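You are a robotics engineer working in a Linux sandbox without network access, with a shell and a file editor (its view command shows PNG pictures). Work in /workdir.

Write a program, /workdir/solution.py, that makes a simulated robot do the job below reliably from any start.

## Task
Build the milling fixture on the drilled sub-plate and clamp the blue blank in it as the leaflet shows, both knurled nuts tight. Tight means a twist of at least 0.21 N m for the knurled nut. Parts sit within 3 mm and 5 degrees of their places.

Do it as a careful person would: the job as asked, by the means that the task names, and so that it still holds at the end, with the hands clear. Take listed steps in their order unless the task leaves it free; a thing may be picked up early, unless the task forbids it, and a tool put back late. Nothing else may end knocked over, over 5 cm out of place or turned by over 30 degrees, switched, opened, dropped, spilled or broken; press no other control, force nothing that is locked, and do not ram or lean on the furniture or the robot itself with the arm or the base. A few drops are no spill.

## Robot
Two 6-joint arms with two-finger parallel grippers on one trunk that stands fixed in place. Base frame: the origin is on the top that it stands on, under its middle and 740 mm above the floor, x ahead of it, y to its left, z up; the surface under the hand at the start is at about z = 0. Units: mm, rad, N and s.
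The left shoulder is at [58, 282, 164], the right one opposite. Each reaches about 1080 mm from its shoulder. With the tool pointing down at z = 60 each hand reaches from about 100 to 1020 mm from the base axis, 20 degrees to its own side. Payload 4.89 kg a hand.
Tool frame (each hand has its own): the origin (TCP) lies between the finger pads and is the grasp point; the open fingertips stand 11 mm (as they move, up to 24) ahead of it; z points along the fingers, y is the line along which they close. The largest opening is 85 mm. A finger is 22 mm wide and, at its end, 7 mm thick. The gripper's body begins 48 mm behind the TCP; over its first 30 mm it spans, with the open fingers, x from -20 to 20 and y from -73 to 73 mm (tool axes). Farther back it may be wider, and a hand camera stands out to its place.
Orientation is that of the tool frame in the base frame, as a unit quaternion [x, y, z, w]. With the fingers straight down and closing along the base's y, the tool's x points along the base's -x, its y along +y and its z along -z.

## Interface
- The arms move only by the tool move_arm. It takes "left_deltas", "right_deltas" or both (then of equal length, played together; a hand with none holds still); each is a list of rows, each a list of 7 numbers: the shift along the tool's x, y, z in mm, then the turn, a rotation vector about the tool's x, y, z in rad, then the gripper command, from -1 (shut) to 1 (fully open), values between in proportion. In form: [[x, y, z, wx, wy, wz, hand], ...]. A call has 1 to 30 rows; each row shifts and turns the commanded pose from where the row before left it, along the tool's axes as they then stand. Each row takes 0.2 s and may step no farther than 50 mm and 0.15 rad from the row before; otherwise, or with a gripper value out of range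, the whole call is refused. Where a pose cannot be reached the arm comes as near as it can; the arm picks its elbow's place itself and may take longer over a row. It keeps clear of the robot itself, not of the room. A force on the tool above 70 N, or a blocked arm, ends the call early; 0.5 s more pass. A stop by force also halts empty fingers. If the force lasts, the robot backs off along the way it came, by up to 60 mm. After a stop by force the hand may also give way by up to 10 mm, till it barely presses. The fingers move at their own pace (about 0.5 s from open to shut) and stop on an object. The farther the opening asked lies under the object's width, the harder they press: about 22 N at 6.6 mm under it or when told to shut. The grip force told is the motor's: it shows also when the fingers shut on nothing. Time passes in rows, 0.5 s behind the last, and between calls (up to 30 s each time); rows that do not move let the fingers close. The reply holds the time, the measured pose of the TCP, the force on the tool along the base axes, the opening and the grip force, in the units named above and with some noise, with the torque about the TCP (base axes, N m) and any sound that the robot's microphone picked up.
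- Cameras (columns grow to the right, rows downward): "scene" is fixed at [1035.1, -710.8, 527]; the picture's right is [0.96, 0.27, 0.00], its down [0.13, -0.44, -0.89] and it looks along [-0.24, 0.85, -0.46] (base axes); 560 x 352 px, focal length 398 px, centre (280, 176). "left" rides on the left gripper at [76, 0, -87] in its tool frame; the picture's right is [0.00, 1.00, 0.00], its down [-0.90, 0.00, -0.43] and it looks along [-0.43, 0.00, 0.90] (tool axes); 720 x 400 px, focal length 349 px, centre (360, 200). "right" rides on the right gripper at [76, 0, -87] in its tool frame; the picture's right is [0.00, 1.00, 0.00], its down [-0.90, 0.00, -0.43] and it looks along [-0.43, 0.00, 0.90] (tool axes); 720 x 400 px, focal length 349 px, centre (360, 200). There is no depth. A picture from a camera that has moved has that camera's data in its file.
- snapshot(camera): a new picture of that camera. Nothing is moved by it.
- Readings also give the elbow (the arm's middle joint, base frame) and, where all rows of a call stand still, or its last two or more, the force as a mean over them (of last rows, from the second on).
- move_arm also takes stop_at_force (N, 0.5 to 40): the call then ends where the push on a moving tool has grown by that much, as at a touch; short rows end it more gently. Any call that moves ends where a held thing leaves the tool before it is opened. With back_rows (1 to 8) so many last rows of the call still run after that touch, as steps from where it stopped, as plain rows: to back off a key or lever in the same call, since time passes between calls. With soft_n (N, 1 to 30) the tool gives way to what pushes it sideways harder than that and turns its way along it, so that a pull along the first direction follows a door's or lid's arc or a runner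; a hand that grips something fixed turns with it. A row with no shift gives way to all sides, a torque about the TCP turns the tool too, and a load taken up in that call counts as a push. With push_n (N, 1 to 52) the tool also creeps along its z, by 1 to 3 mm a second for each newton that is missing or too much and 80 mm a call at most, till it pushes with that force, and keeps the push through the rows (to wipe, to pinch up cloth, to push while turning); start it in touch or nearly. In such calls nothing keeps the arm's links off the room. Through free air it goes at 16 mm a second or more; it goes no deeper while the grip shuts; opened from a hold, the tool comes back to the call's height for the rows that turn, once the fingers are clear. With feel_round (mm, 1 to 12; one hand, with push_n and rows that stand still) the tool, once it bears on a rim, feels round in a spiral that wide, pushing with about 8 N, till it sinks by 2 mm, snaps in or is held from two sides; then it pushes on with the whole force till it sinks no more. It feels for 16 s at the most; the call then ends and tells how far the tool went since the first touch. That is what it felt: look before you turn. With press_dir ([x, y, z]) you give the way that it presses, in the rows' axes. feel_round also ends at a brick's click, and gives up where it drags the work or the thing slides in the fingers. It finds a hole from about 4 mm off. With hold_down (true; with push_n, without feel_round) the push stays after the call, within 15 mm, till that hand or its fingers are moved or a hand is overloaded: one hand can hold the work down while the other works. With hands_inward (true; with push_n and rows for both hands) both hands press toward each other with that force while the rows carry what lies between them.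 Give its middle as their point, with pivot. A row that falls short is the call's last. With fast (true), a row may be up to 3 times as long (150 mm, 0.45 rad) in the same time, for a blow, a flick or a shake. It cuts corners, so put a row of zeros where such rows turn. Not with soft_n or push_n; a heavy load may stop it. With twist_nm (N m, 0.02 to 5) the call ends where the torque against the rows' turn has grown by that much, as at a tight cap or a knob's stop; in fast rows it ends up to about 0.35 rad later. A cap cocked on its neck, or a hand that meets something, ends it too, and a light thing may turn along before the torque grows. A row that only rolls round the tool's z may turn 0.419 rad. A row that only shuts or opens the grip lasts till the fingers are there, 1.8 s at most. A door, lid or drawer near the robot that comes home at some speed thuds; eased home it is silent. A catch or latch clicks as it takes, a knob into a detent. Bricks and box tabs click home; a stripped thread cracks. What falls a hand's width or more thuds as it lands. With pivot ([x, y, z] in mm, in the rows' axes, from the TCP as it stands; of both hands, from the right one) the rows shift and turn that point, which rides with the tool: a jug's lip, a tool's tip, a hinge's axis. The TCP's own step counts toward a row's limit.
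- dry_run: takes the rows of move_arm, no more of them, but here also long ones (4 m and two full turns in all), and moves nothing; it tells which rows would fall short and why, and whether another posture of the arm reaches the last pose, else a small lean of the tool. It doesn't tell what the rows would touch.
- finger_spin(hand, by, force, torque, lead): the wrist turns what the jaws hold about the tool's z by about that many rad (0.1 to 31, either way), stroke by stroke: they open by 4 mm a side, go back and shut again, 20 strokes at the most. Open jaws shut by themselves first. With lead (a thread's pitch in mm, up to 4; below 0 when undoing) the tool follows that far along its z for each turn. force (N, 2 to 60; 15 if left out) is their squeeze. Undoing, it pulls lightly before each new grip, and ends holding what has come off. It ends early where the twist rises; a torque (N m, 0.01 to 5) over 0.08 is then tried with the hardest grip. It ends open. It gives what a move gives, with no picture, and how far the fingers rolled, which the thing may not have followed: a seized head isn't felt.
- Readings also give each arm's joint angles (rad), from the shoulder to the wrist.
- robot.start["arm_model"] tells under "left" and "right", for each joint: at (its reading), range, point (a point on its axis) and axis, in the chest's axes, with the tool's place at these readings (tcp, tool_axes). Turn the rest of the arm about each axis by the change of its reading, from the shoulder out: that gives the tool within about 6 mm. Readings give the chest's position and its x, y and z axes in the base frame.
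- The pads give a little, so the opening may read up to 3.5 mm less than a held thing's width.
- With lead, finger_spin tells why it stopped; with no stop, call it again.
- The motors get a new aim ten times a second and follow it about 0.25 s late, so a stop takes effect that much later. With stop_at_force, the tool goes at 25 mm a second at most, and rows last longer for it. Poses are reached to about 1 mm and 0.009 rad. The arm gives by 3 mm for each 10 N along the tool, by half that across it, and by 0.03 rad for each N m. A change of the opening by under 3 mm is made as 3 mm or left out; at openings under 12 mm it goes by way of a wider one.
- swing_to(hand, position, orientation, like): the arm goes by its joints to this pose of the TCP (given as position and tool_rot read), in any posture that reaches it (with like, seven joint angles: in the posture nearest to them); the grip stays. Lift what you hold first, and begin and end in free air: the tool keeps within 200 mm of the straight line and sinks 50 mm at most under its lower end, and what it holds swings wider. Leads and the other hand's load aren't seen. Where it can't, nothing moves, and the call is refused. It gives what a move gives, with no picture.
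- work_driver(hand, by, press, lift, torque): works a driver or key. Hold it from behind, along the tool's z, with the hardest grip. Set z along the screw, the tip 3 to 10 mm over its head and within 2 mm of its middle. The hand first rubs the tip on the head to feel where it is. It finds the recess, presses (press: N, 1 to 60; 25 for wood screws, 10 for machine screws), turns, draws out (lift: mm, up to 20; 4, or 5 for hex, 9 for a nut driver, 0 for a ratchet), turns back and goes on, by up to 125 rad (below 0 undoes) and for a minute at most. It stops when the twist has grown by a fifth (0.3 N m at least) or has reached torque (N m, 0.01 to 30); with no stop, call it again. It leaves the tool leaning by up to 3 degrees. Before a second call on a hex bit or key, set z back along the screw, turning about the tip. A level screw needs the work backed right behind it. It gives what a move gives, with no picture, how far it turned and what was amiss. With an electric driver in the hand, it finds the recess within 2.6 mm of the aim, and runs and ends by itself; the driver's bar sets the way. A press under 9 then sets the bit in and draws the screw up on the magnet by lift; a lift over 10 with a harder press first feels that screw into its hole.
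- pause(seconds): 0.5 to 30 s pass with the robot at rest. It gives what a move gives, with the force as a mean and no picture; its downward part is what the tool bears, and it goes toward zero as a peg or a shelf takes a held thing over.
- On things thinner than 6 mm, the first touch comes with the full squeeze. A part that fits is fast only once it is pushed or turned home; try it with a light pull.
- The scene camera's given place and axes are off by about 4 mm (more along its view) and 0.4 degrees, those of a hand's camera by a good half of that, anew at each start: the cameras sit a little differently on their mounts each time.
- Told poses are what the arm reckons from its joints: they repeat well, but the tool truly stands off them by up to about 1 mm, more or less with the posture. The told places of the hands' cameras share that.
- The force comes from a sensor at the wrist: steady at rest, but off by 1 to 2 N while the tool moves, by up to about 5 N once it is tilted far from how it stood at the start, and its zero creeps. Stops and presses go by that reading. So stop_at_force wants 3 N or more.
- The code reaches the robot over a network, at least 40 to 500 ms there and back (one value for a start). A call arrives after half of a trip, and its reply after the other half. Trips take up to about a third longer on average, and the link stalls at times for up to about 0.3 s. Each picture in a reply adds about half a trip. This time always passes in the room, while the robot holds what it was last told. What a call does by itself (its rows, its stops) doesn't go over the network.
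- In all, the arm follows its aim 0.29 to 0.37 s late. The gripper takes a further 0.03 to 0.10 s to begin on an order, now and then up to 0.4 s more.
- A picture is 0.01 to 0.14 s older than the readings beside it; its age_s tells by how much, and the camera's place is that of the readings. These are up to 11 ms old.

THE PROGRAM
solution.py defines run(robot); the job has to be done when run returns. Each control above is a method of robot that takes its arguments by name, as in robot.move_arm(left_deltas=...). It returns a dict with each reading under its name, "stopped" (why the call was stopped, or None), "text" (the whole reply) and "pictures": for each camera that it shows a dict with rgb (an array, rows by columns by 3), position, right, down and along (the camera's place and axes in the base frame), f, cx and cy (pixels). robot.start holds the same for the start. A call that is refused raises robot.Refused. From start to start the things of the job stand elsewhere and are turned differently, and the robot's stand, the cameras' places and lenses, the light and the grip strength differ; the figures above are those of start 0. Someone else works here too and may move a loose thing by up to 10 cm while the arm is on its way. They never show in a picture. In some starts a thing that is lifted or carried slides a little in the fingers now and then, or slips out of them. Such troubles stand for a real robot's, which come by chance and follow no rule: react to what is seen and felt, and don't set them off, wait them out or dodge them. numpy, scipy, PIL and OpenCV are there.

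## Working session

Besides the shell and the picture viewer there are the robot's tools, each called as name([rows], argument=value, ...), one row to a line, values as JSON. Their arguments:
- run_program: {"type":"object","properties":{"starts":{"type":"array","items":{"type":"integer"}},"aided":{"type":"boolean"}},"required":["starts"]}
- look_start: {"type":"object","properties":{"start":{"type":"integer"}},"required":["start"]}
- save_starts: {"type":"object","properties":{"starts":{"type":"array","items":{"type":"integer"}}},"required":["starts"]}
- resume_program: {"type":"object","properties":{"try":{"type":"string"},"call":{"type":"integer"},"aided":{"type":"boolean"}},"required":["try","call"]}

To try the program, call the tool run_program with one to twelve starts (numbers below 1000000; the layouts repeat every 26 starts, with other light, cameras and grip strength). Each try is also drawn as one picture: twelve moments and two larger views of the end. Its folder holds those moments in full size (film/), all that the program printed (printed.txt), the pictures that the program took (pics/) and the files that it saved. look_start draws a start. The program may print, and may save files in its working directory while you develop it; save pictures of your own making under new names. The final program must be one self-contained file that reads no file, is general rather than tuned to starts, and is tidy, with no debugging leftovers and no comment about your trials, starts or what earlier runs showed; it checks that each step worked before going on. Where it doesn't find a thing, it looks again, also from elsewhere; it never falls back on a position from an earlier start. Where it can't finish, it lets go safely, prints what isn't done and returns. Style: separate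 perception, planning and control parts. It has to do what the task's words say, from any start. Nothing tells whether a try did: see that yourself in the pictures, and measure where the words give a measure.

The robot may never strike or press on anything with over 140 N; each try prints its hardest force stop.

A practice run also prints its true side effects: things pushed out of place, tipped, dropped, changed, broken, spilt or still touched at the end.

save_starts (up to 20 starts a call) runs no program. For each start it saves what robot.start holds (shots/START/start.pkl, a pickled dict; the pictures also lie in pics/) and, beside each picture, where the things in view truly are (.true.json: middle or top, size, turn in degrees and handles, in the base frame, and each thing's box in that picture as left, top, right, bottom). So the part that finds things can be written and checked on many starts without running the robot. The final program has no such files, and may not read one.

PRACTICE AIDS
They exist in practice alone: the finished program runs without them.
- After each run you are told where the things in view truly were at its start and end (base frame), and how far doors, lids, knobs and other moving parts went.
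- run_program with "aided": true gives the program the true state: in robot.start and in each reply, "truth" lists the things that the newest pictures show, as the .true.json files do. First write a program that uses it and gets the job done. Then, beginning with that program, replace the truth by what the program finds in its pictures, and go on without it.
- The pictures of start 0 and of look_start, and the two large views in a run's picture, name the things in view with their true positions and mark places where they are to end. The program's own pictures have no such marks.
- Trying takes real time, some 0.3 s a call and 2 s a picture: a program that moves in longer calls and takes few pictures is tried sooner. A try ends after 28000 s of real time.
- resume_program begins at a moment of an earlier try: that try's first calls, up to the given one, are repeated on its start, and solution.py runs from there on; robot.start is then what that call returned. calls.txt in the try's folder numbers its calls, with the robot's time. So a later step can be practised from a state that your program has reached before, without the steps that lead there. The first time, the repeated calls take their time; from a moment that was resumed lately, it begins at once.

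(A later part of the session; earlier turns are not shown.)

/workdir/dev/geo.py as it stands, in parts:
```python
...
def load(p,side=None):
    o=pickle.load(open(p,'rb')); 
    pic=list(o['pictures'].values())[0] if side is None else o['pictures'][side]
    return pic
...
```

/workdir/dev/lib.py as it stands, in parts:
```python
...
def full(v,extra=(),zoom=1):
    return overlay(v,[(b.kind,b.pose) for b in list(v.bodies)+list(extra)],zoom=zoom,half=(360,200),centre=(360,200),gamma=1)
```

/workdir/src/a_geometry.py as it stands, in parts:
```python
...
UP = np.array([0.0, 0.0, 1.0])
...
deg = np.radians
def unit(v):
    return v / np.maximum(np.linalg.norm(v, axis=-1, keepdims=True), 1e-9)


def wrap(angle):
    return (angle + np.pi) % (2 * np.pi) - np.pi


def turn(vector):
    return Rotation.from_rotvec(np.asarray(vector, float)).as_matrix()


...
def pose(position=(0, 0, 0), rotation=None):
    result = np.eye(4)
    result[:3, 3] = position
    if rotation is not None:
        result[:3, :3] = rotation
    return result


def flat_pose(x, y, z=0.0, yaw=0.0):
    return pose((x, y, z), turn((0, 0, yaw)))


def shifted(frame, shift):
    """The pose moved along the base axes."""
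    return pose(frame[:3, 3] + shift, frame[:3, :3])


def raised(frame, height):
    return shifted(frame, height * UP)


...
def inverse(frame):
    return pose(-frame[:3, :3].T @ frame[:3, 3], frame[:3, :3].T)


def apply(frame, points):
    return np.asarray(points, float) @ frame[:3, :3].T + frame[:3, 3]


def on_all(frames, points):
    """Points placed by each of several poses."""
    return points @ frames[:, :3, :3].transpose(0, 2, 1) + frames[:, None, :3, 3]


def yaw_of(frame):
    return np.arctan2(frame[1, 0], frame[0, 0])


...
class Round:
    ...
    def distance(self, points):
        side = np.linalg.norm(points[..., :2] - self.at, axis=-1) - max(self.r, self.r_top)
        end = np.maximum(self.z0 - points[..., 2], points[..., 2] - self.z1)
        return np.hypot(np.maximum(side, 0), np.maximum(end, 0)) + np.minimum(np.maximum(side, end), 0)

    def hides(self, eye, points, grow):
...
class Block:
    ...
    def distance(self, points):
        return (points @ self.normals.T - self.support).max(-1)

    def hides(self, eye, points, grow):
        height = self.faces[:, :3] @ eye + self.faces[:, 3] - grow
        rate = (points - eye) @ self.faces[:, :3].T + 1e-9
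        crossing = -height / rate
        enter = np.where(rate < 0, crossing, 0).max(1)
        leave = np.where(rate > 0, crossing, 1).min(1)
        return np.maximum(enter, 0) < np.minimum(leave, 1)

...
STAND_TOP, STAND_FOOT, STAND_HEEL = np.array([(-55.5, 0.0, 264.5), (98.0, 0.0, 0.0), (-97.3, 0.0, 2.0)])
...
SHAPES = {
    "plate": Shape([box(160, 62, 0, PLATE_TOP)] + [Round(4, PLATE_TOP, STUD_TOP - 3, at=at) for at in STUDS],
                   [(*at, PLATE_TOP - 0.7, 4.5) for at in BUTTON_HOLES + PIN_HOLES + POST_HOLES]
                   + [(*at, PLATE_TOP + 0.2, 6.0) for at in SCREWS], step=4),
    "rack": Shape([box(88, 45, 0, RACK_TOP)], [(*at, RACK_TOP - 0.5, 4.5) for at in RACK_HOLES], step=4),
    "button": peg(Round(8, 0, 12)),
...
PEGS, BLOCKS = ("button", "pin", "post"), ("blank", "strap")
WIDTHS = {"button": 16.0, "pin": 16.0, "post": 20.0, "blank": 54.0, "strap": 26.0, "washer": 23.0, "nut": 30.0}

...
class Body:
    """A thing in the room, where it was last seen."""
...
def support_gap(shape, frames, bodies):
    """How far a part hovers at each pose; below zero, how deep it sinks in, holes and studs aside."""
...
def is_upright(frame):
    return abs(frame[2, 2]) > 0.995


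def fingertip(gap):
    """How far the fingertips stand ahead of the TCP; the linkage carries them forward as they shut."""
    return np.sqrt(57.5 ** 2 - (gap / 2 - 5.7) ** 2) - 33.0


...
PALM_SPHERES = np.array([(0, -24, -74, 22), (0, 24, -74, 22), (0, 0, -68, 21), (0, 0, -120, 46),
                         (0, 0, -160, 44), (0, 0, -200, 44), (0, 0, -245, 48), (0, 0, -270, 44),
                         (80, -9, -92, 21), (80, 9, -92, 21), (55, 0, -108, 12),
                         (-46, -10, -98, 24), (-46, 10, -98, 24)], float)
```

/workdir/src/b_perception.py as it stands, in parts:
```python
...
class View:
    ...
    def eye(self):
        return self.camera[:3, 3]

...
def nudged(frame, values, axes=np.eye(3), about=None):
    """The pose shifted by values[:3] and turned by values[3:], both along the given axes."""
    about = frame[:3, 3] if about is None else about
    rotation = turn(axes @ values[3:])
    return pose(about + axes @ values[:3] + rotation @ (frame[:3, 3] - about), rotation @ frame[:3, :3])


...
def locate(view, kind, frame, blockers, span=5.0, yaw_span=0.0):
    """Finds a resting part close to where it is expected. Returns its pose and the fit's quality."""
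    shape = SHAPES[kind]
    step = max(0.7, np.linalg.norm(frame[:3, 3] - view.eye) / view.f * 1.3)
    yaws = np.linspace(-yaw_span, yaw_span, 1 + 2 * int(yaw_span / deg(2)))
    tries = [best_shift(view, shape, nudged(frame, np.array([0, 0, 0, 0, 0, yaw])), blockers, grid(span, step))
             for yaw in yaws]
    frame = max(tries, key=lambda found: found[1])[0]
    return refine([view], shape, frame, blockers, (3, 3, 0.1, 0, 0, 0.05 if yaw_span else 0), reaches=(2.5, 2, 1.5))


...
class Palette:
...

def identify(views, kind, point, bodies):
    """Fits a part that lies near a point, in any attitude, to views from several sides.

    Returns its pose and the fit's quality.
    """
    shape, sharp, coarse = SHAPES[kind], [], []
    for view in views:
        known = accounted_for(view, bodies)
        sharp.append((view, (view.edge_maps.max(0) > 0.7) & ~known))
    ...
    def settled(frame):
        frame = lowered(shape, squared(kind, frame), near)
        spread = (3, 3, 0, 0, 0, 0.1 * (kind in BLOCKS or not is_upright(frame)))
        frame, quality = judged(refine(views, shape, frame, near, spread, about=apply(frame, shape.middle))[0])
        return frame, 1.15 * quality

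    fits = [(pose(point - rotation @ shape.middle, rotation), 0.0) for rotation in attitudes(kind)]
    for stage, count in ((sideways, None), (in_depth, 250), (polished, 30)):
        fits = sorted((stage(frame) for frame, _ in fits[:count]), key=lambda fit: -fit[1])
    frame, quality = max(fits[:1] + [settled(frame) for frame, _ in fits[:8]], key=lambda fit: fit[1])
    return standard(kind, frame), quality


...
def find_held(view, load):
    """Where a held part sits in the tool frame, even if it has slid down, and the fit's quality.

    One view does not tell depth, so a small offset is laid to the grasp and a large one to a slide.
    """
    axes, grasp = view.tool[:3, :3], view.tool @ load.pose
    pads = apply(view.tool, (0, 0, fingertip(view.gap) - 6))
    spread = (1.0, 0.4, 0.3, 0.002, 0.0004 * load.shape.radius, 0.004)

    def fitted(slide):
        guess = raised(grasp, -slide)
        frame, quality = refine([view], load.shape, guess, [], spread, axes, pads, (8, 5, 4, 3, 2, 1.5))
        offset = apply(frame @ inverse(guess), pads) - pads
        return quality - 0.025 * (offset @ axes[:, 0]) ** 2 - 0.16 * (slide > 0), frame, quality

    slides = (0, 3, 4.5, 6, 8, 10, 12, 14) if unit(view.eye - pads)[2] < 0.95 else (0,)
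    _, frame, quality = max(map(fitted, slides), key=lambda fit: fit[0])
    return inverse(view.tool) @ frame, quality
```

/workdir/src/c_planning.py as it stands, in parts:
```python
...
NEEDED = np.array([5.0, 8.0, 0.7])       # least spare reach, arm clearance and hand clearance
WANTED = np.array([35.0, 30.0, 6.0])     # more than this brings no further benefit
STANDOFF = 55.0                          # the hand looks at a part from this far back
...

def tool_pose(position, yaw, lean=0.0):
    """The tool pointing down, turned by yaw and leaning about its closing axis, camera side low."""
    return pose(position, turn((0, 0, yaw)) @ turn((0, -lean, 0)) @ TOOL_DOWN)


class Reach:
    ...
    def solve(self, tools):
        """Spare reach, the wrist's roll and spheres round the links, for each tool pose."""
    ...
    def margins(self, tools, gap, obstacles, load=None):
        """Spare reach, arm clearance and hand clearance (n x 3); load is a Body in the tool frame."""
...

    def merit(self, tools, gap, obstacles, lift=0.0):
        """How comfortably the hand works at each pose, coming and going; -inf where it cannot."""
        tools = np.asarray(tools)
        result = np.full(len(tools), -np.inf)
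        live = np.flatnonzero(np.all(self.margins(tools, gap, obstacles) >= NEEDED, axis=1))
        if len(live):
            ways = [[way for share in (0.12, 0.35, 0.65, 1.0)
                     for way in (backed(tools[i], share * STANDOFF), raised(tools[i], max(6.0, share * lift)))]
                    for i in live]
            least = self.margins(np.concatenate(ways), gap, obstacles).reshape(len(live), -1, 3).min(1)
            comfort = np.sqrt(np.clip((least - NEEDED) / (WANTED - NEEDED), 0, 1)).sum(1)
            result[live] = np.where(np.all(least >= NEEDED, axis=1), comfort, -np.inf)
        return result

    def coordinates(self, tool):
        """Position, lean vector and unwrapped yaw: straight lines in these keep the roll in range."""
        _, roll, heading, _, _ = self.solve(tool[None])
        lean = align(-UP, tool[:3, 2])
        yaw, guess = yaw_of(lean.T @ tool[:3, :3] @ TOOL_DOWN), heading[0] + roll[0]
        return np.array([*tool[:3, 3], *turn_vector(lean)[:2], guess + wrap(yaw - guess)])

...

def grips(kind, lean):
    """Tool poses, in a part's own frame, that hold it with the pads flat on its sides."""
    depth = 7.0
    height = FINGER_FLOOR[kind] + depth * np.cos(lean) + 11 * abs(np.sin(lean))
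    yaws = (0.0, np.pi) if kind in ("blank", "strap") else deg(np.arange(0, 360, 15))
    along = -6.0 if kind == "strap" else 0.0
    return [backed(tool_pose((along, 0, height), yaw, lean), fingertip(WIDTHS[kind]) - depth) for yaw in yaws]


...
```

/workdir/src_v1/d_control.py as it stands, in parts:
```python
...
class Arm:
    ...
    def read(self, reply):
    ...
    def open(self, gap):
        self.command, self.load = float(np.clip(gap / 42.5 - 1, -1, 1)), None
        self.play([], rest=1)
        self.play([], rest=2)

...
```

```bash
cd /workdir && python3 - <<'E'
p='src/b_perception.py'; s=open(p).read()
s=s.replace("if unit(view.eye - pads)[2] < 0.95 else (0,)","if load.kind in BLOCKS or unit(view.eye - pads)[2] < 0.95 else (0,)")
s=s.replace("def identify(views, kind, point, bodies):","def identify(views, kind, point, bodies, guesses=()):")
s=s.replace('''    Returns its pose and the fit's quality.
    """
    shape, sharp''','''    Guesses are poses that are tried in any case. Returns the pose and the fit's quality.
    """
    shape, sharp''')
s=s.replace('''    frame, quality = max(fits[:1] + [settled(frame) for frame, _ in fits[:8]], key=lambda fit: fit[1])''','''    fits[1:] = map(settled, [*guesses, *(frame for frame, _ in fits[:8])])
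    frame, quality = max(fits, key=lambda fit: fit[1])''')
open(p,'w').write(s)

p='src/c_planning.py'; s=open(p).read()
head=s[:s.index('def grips(kind')]
head=head[:head.index('LEANS = ')]+'''PAD = 11.0                               # half the width of a finger
TIP_ROOM = 1.5                           # the fingertips stay this far above what a part rests on
MOST_FALL = 4.5                          # a part may be let go this far above its seat
MOST_LEAN = deg(58)
'''+head[head.index('\n\ndef tool_pose'):]
a=head.index('    def merit'); b=head.index('    def coordinates')
head=head[:a]+'''    def effort(self, tools, gap, obstacles, lift=0.0):
        """How awkward it is to work at each pose, coming and going; infinite where it cannot be done."""
        result = np.full(len(tools), np.inf)
        live = np.flatnonzero(np.all(self.margins(tools, gap, obstacles) >= NEEDED, axis=1))
        if len(live):
            tools = tools[live]
            ways = np.repeat(tools[:, None], 8, axis=1)
            shares = np.array([0.12, 0.35, 0.65, 1.0])
            ways[:, :4, :3, 3] -= STANDOFF * shares[:, None] * tools[:, None, :3, 2]
            ways[:, 4:, 2, 3] += np.maximum(6.0, lift * shares)
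            least = self.margins(ways.reshape(-1, 4, 4), gap, obstacles).reshape(-1, 8, 3).min(1)
            cramped = 3 - np.sqrt(np.clip((least - NEEDED) / (WANTED - NEEDED), 0, 1)).sum(1)
            lean, camera_low = np.arccos(np.clip(-tools[:, 2, 2], -1, 1)), np.maximum(-tools[:, 2, 0] - 0.1, 0)
            strain = 0.9 * lean + 0.2 * (lean > 0.05) + 1.5 * camera_low + 0.1 * abs(self.solve(tools)[1])
            result[live] = np.where(np.all(least >= NEEDED, axis=1), cramped + strain, np.inf)
        return result

'''+head[b:]
body='''# Where each part can be pinched: the middle of a pair of its faces (y is the closing line), their
# distance, and how long a stretch of them the pads should cover.
ENDWISE = np.array([[0.0, 0, 1], [1, 0, 0], [0, 1, 0]])
CHEEKS = {
    "button": [(pose((0, 0, 6)), 16, 12), (pose((0, 0, 0), ENDWISE), 24, 7)],
    "pin": [(pose((0, 0, 5)), 16, 10), (pose((0, 0, 8), ENDWISE), 40, 7)],
    "post": [(pose((0, 0, 24)), 20, 24), (pose((0, 0, 15.5), ENDWISE), 55, 7)],
    "blank": [(pose((0, 0, 14)), 54, 20), (pose((0, 0, 12), ENDWISE), 24, 20)],
    "strap": [(pose((-6, 0, 6)), 26, 12), (pose((-6, 0, 6), ENDWISE), 12, 12)],
    "washer": [(pose((0, 0, 4)), 23, 8)],
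    "nut": [(pose((0, 0, 11.5)), 30, 13)],
}
ON_ITS_SIDE = turn((0, -np.pi / 2, 0))


def opening(width):
    return width + (8.0 if width < 21 else 11.0)


def rest_level(kind, frame):
    """The height of what a part rests on; an upright peg rests on its shoulder."""
    return frame[2, 3] if frame[2, 2] > 0.995 else apply(frame, SHAPES[kind].corners)[:, 2].min()


def tip_height(tools, widths):
    """The height of the fingertips' lowest corner."""
    return tools[..., 2, 3] + fingertip(widths) * tools[..., 2, 2] - PAD * abs(tools[..., 2, 0])


def pad_places(kind, cheeks, width, length, angle):
    """Tool poses that pinch a part from one direction, as (pose, weakness, whether it is the plain one).

    Besides the plain grip there are a higher one, two to the sides, and those that let the
    fingertips clear the table both before and after the part is turned over by a quarter.
    """
    aim, spots = cheeks @ tool_pose((0, 0, 0), 0, angle), grid(14, 0.5, (1, 0, 0), (0, 0, 1))
    patch = apply(inverse(aim) @ cheeks, [(x, 0, z * length) for x in (-3, 0, 3) for z in np.linspace(-0.48, 0.48, 25)])
    cover = length * ((abs(spots[:, None, 0] - patch[:, 0]) < PAD) & (spots[:, None, 2] > patch[:, 2])).mean(1)
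    tools = np.repeat(aim[None], len(spots), axis=0)
    tools[:, :3, 3] = apply(aim, spots - fingertip(width) * UP)
    rests = [pose(rotation=turn((0, quarter * np.pi / 2, 0)) @ cheeks[:3, :3].T) for quarter in range(4)]
    rooms = [tip_height(rest @ tools, width) - rest_level(kind, rest) - TIP_ROOM
             for rest in rests if (rest @ aim)[2, 2] < -np.cos(MOST_LEAN)]
    found = {}
    for room, *others in itertools.permutations(rooms):
        variants = [(room >= 0, 0), (room >= 3.5, 0), (room >= 0, -6), (room >= 0, 6)]
        variants += [((room >= 0) & (other >= -fall), 0) for other in others for fall in (0, MOST_FALL - 0.5)]
        for rank, (allowed, side) in enumerate(variants):
            best = (np.where(allowed, cover, -99) - 0.05 * (spots[:, 0] - side) ** 2 - 0.03 * abs(spots[:, 2] - 7)).argmax()
            if allowed[best] and cover[best] > 4.0:
                weakness = 3 * max(0.0, 1 - cover[best] / min(length, 12)) + 0.5 * (rank > 0)
                found.setdefault(best, (tools[best], weakness, rank == 0))
    return found.values()


@dataclass
class Grips:
    """Ways to hold one kind of part: tool poses in the part's frame, with their properties."""
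    tools: np.ndarray
    widths: np.ndarray
    weakness: np.ndarray
    plain: np.ndarray


@cache
def grips(kind):
    """All grips on a part; a round one is only approached from the side of its x axis."""
    found = []
    for (cheeks, width, length), flip in itertools.product(CHEEKS[kind], (0, np.pi)):
        for angle in deg(np.arange(-180, 180, 7.5)):
            for tool, weakness, plain in pad_places(kind, cheeks, width, length, angle):
                tool = tool @ flat_pose(0, 0, 0, flip)
                palm = SHAPES[kind].distance(apply(tool, PALM_SPHERES[:, :3])) - PALM_SPHERES[:, 3]
                if palm.min() > 1 and (kind in BLOCKS or tool[0, 2] < 1e-6):
                    found.append((tool, width, weakness, plain))
    return Grips(*map(np.array, zip(*found)))


def alike(kind, frame):
    """The poses that are as good as this one because of the part's symmetry."""
    count = 2 if kind == "blank" else 24 if kind != "strap" and is_upright(frame) else 1
    return np.array([frame @ flat_pose(0, 0, 0, 2 * np.pi * i / count) for i in range(count)])


def clearing_height(kind, frame, obstacles):
    """How far a part is raised straight up to come well clear of where it rests."""
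    heights = np.arange(14.0, 90.0, 2.0)
    return heights[np.argmax(support_gap(SHAPES[kind], [raised(frame, h) for h in heights], obstacles) > 11)]


@dataclass
class Option:
    """An arm among obstacles, where some leaflet stands may first have to be slid to other poses."""
    arm: object
    obstacles: list
    slides: dict

    def costs(self, kind, frame, wanted, shunned):
        """For each wanted grip: the cost of picking and of placing here, and the part's pose for it."""
        table, frames = grips(kind), alike(kind, frame)
        tools = frames[:, None] @ table.tools
        fall = np.maximum(rest_level(kind, frame) + TIP_ROOM - 0.4 - tip_height(tools, table.widths), 0)
        tools[..., 2, 3] += fall
        live = wanted & (tools[..., 2, 2] < -np.cos(MOST_LEAN)) & (abs(tools[..., 2, 1]) < 0.5) & (fall < MOST_FALL)
        cost, lift = np.full(live.shape, np.inf), clearing_height(kind, frame, self.obstacles)
        for width in set(table.widths[live.any(0)]):
            some = live & (table.widths == width)
            cost[some] = self.arm.reach.effort(tools[some], opening(width), self.obstacles, lift)
        for tool in shunned:
            close = np.linalg.norm(tools[..., :3, 3] - tool[:3, 3], axis=-1) < 45
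            cost += 3 * close * np.exp(8 * ((tools[..., :3, :3] * tool[:3, :3]).sum((-1, -2)) - 3))
        best = cost.argmin(0), np.arange(len(wanted))
        return np.where(fall[best] > 0, np.inf, cost[best]), cost[best] + 0.3 * fall[best], frames[best[0]]


@dataclass
class Move:
    """One move of a part from start to goal, with the hand's pose in the part's frame."""
    option: Option
    grip: np.ndarray
    width: float
    start: np.ndarray
    goal: np.ndarray
    cost: float = 0.0


def grips_at_goal(kind):
    """Which grips serve at a part's final place: a nut is turned about the tool's axis."""
    tools = grips(kind).tools
    return (kind != "nut") | ((tools[:, 2, 2] < -0.999) & (abs(tools[:, 0, 3]) < 0.1))


def plan_move(options, kind, source, goal, stops=(), plain=True, shunned=()):
    """The first of the cheapest chain of moves from source to goal, by way of stops; or None."""
    table = grips(kind)
    wanted = table.plain | (not plain)

    def costs(frame, wanted):
        return [np.array(column) for column in
                zip(*(option.costs(kind, frame, some, shunned) for option, some in zip(options, wanted)))]

    first, _, starts = costs(source, [wanted] * len(options))
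    if np.isinf(first).all():
        return None
    wanted = [wanted] * len(options) if stops else np.isfinite(first)
    places = [costs(goal, wanted & grips_at_goal(kind))] + [costs(stop, wanted) for stop in stops]
    picks, puts, ends = map(np.array, zip(*places))
    toll = 4.0 + table.weakness + [[2.0 * len(option.slides)] for option in options]
    to_go = np.array([0.0] + [np.inf] * len(stops))
    for _ in range(4):
        onward = puts + toll + to_go[:, None, None]
        to_go = np.minimum(to_go, (picks + onward.min(0)).min((1, 2)))
    total = first + onward
    place, option, grip = np.unravel_index(total.argmin(), total.shape)
    if np.isinf(total.min()):
        return None
    return Move(options[option], table.tools[grip], table.widths[grip], starts[option, grip], ends[place, option, grip],
                total.min())


def free_spots(kind, near, obstacles, count=11):
    """Some points on the table, well spread, where a part has room; the nearest first."""
    points = np.array([(x, y, 0.0) for x in range(665, 950, 20) for y in range(-380, 470, 20)])
    room = np.min([body.distance(points + 10 * UP, horizon=120.0) for body in obstacles], axis=0)
    points, spots = points[room > SHAPES[kind].radius + 22], []
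    for point in points[np.argsort(np.linalg.norm(points[:, :2] - near[:2], axis=1))]:
        if len(spots) < count and all(np.linalg.norm(point - spot) > 95 for spot in spots):
            spots.append(point)
    return spots


def table_stops(kind, spots, on_side):
    """Poses in which a part can be set down at these spots, the right way up or on its side."""
    if kind == "washer" if on_side else kind in PEGS:
        return []
    rest = pose(rotation=ON_ITS_SIDE if on_side else None)
    rest = shifted(rest, -apply(rest, SHAPES[kind].middle) * (1, 1, 0) - rest_level(kind, rest) * UP)
    yaws = np.arange(0, 180 if kind == "blank" else 360, 30) if on_side or kind in BLOCKS else [0]
    return [flat_pose(*spot, deg(yaw)) @ rest for spot in spots for yaw in yaws]


def slides_freely(shape, start, end, obstacles, margin):
    """Whether a part can be slid over the table from one pose to the other."""
    shift, angle = end[:3, 3] - start[:3, 3], wrap(yaw_of(end) - yaw_of(start))
    frames = np.array([nudged(start, share * np.array([*shift, 0, 0, angle])) for share in np.linspace(0, 1, 12)])
    points = on_all(frames, shape.skin)
    for body in obstacles:
        clear = body.distance(points).min(1)
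        if clear.min() < min(margin, clear[0] - 0.5):
            return False
    return True


PRESSES = {"blank": (0.0, 70.0), "strap": (-10.0, 40.0)}      # where along the part, and the fingers' gap


def presses(kind, frame):
    """Tool poses, in a flat part's frame, that set both open fingertips on its top face."""
    along, gap = PRESSES[kind]
    top = (*apply(frame, (along, 0, 0))[:2], apply(frame, SHAPES[kind].corners)[:, 2].max())
    return np.array([inverse(frame) @ tool_pose(top, yaw_of(frame) + deg(side + skew), lean)
                     @ pose((-PAD * np.sign(lean), 0, -fingertip(gap)))
                     for lean in deg([0, 12, 22, 30, 36, 44, -22, -36, -44, -52])
                     for side in (-90, 90) for skew in np.array([-1, -0.5, 0, 0.5, 1]) * SHAPES[kind].high[1]])


def plan_drag(option, kind, source, goal):
    """How to slide a flat part under two fingertips to a spot from which it can go to its goal, or None."""
    reach, shape, table, gap = option.arm.reach, SHAPES[kind], grips(kind), PRESSES[kind][1]
    held = presses(kind, source)
    pressing = reach.effort(source @ held, gap, option.obstacles) + abs(held[:, 1, 1])
    placing = option.costs(kind, goal, table.plain, ())[1]
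    if np.isinf(pressing).all() or np.isinf(placing).all():
        return None
    moves = sorted((np.linalg.norm(shift) / 120 + 3 * abs(angle), (*shift, 0, 0, angle))
                   for shift in grid(220, 20) for angle in deg([0, 15, -15, 30, -30, 45, -45])
                   if shift @ (reach.base - source[:3, 3]) >= 0 and shift[0] <= 0 and shift.any())
    spots = np.array([nudged(source, np.array(move)) for _, move in moves])
    spare = np.max([reach.solve(spots @ turned @ grip)[0] for turned in alike(kind, np.eye(4))
                    for grip in table.tools[np.isfinite(placing)]], axis=0)
    roomy = (pair for pair in itertools.compress(zip(moves, spots), spare > 25)
             if support_gap(shape, [raised(pair[1], 30.0), pair[1]], option.obstacles)[0] > 20
             and slides_freely(shape, source, pair[1], option.obstacles, 9.0))
    best = None
    for (cost, _), spot in itertools.islice(roomy, 150):
        cost += (option.costs(kind, spot, np.isfinite(placing), ())[0] + placing).min()
        if cost < (best.cost if best else np.inf):
            effort = pressing + reach.effort(spot @ held, gap, option.obstacles)
            if np.isfinite(effort.min()):
                best = Move(option, held[effort.argmin()], gap, source, spot, cost)
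    return best


def drag_path(start, goal):
    """Poses of a dragged part; it follows a turn only while it also slides, so long turns go in circles."""
    shift, angle = goal[:3, 3] - start[:3, 3], wrap(yaw_of(goal) - yaw_of(start))
    circles = int(np.ceil(max(0.0, 400 * abs(angle) - np.linalg.norm(shift)) / 30))
    count = int(np.linalg.norm(shift) / 4) + 10 * circles + 1
    path = []
    for share in np.linspace(0, 1, count + 1)[1:]:
        phase = 2 * np.pi * circles * share
        wobble = 5.0 * (np.sin(phase) * np.cross(UP, unit(shift)) + (1 - np.cos(phase)) * unit(shift))
        path.append(nudged(start, np.array([*(share * shift + wobble), 0, 0, share * angle])))
    return path


STAND_GAP = 50.0


def plan_slide(reach, stand, goal, obstacles):
    """The hand's pose on the top edge of a leaflet stand, in its frame, for sliding it to its goal; or None."""
    down = unit(STAND_FOOT - STAND_TOP)
    held = np.array([pose(STAND_TOP, np.stack([side, np.cross(down, side), down], 1))
                     for side in (np.array([0.0, 1, 0]), np.array([0.0, -1, 0]))])
    effort = sum(reach.effort(end @ held, STAND_GAP, obstacles + [Body("stand", end)]) for end in (stand.pose, goal))
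    if np.isinf(effort.min()) or not slides_freely(stand.shape, stand.pose, goal, obstacles, 10.0):
        return None
    return held[effort.argmin()]


def plan_view(reach, mount, start, point, distance, obstacles, earlier=(), yaws=deg(np.arange(-150, 151, 30))):
    """A handy tool pose that shows a point clear of the fingers, unlike the earlier views; or None."""
    ahead = apply(mount, unit(np.array([0, -0.14, 1])) * distance)
    choices = np.array([(yaw, lean) for yaw in yaws for lean in deg([-18, -9, 0, 10, 20, 30])])
    tools = np.array([tool_pose(point, yaw, lean) @ pose(-ahead) for yaw, lean in choices])
    clear = np.all(reach.margins(tools, 85.0, obstacles) > (15, 15, 25), axis=1)
    cost = 0.3 * abs(choices[:, 0] - reach.coordinates(start)[5]) + 0.2 * abs(choices[:, 0]) + 2 * choices[:, 1]
    eyes = (tools @ mount)[:, :3, 3]
    if earlier:
        likeness = np.max([unit(eyes - point) @ unit(view.eye - point) for view in earlier], axis=0)
        cost -= 7 * np.minimum(np.arccos(np.minimum(likeness, 1)), 0.7)
        for body in obstacles:
            back = inverse(body.pose)
            if body.distance(point[None])[0] > 2:
                cost += 4 * body.shape.hides(apply(back, point), apply(back, eyes), 0.0)
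    return tools[clear][cost[clear].argmin()] if clear.any() else None
'''
open(p,'w').write(head+body)

p='src/a_geometry.py'; s=open(p).read()
a=s.index('WIDTHS = '); b=s.index('\n',a)
open(p,'w').write(s[:a]+s[b+1:])
E
cat dev/t9.py; cat > dev/t19.py <<'E'
exec(open('/workdir/dev/lib.py').read())
for k in CHEEKS:
    t=time.time(); g=grips(k); print(k,len(g.tools),g.plain.sum(),round(time.time()-t,1))
g=grips(sys.argv[1])
for T,w,wk,pl in zip(g.tools,g.widths,g.weakness,g.plain):
    if T[1,1]>0.9 and abs(np.degrees(np.arccos(-T[2,2])))<100 and T[0,2]<1e-6: print(round(np.degrees(np.arccos(-T[2,2]))),w,apply(T,(0,0,fingertip(w))).round(1),round(wk,2),pl)
E
python3 dev/t19.py button
```

```text
exec(open('/workdir/dev/lib.py').read())
st=pickle.load(open('shots/0/start.pkl','rb'))
L,R=Reach(st,'left'),Reach(st,'right')
def desc(reach,src,tr,obs,kind):
    if tr is None: return 'NONE'
    a,b=src@tr.grip,tr.goal@tr.grip
    m=reach.margins([a,b],opening(kind),obs)
    return f"m{tr.merit:.1f} lean{np.degrees(np.arcsin(tr.grip[2,0])):.0f} yaw {np.degrees(reach.coordinates(a)[5]):.0f}>{np.degrees(reach.coordinates(b)[5]):.0f} {m[0,:2].round(0)}{m[1,:2].round(0)}"
for n in [int(a) for a in sys.argv[1:]]:
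    B=layout(n); P=B[0].pose; t0=time.time(); print('layout',n)
    for kind,holes in (('button',BUTTON_HOLES),('pin',PIN_HOLES),('post',POST_HOLES)):
        parts=[b for b in B if b.kind==kind]
        for part,h in zip(parts[::-1],holes):
            obs=[b for b in B if b is not part]; goal=P@pose((*h,24))
            tr=plan_transfer(R,kind,part.pose,goal,obs)
            if tr is None:
                mid=P@pose((*holes[-1],24))
                t1=plan_transfer(R,kind,part.pose,mid,obs); t2=plan_transfer(L,kind,mid,goal,obs)
                print(' ',kind,h,'R',desc(R,part.pose,t1,obs,kind),'| L',desc(L,mid,t2,obs,kind))
            elif n==0: print(' ',kind,h,'R',desc(R,part.pose,tr,obs,kind))
            part.pose=goal
    for b in B:
        if b.kind=='stand': b.pose=shifted(b.pose,(0,-95-b.pose[1,3],0))
    goals={'blank':[P@pose((0,0,36))],'strap':[P@flat_pose(97,0,60,np.pi),P@flat_pose(-97,0,60,0)],'washer':[P@pose((x,0,72)) for x in (-92,92)],'nut':[P@pose((x,0,80)) for x in (-92,92)]}
    for kind,gs in goals.items():
        for part,goal in zip([b for b in B if b.kind==kind],gs):
            obs=[b for b in B if b is not part]
            tr=plan_transfer(L,kind,part.pose,goal,obs); print(' ',kind,part.pose[:2,3],round(np.degrees(yaw_of(part.pose))),desc(L,part.pose,tr,obs,kind)); part.pose=goal
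    print('  time',round(time.time()-t0,1))
button 488 124 0.6
pin 444 118 0.6
post 512 112 0.6
blank 516 146 0.5
strap 812 216 0.5
washer 180 50 0.3
nut 242 62 0.3
98 16 [-5.   0.   6.7] 0.0 True
98 16 [-1.5  0.   6.2] 1.5 False
98 16 [-5.   0.   2.1] 0.5 False
98 16 [-4.9  0.  11.2] 0.5 False
90 16 [-6.  0.  6.] 0.0 True
90 16 [-2.5  0.   6. ] 1.5 False
90 16 [-6.  0.  1.] 0.5 False
90 16 [-6.  0. 11.] 0.5 False
82 16 [-5.   0.   5.3] 0.0 True
82 16 [-1.5  0.   5.8] 1.5 False
82 16 [-4.9  0.   0.8] 0.5 False
82 16 [-5.   0.   9.9] 0.5 False
75 16 [-3.6  0.   1.9] 0.0 True
75 16 [-0.1  0.   2.4] 1.66 False
75 16 [-3.2  0.   0.5] 0.5 False
75 16 [-3.6  0.   6.1] 0.82 False
68 16 [-2.2  0.   0.8] 0.24 True
68 16 [1.3 0.  1.7] 1.9 False
68 16 [-2.2  0.  -0.3] 0.7 False
68 16 [-2.2  0.   6.2] 1.26 False
60 16 [-0.8  0.   1.5] 0.44 True
60 16 [2.6 0.  0.6] 1.9 False
60 16 [-0.9  0.  -1.4] 0.86 False
60 16 [-1.   0.   3.7] 1.26 False
53 16 [-5.1  0.  10.2] 1.12 True
53 16 [-5.4  0.  13.8] 2.46 False
53 16 [-6.5  0.  10.4] 1.46 False
53 16 [-3.3  0.  10.4] 2.02 False
53 16 [0.4 0.  0.6] 0.48 True
53 16 [3.7 0.  1.9] 2.3 False
53 16 [ 0.4  0.  -1.9] 0.94 False
53 16 [0.2 0.  2.4] 1.3 False
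53 16 [0.4 0.  6.3] 2.18 False
45 16 [-5.7  0.   9.5] 1.08 True
45 16 [-4.2  0.   9.5] 1.82 False
45 16 [-7.1  0.   9.5] 1.46 False
45 16 [-2.1  0.   9.5] 2.34 False
45 16 [ 1.4  0.  -0.4] 0.52 True
45 16 [4.9 0.  1.8] 2.38 False
45 16 [ 1.4  0.  -1.8] 0.9 False
45 16 [1.4 0.  1.1] 1.14 False
45 16 [1.4 0.  5.3] 2.18 False
38 16 [-6.4  0.   8.4] 0.96 True
38 16 [-5.   0.  11.8] 2.46 False
38 16 [-3.9  0.   8.3] 1.82 False
38 16 [-1.4  0.   8.3] 2.3 False
38 16 [ 2.2  0.  -0.1] 0.52 True
38 16 [5.7 0.  0.3] 2.18 False
38 16 [ 2.4  0.  -1.5] 0.94 False
38 16 [2.3 0.  4.9] 2.18 False
30 16 [-5.8  0.   7. ] 0.92 True
30 16 [-4.9  0.  10.5] 2.46 False
30 16 [-1.7  0.   7. ] 2.02 False
30 16 [-6.9  0.   7.1] 1.34 False
23 16 [-6.   0.   5.8] 0.8 True
23 16 [-4.   0.   9.3] 2.38 False
23 16 [3.2 0.  5.8] 2.26 False
23 16 [-7.2  0.   5.7] 1.18 False
15 16 [-3.5  0.   4.4] 0.84 True
15 16 [-3.1  0.   7.9] 2.26 False
15 16 [4.2 0.  4.4] 1.86 False
15 16 [-7.7  0.   4.4] 1.14 False
8 16 [-0.4  0.   3. ] 0.72 True
8 16 [0.1 0.  6.5] 2.14 False
8 16 [3.6 0.  3. ] 1.34 False
8 16 [-7.5  0.   2.9] 0.98 False
0 16 [0.  0.  1.5] 0.36 True
0 16 [0. 0. 5.] 1.7 False
0 16 [6.  0.  1.5] 0.86 False
0 16 [-6.   0.   1.5] 0.86 False
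```

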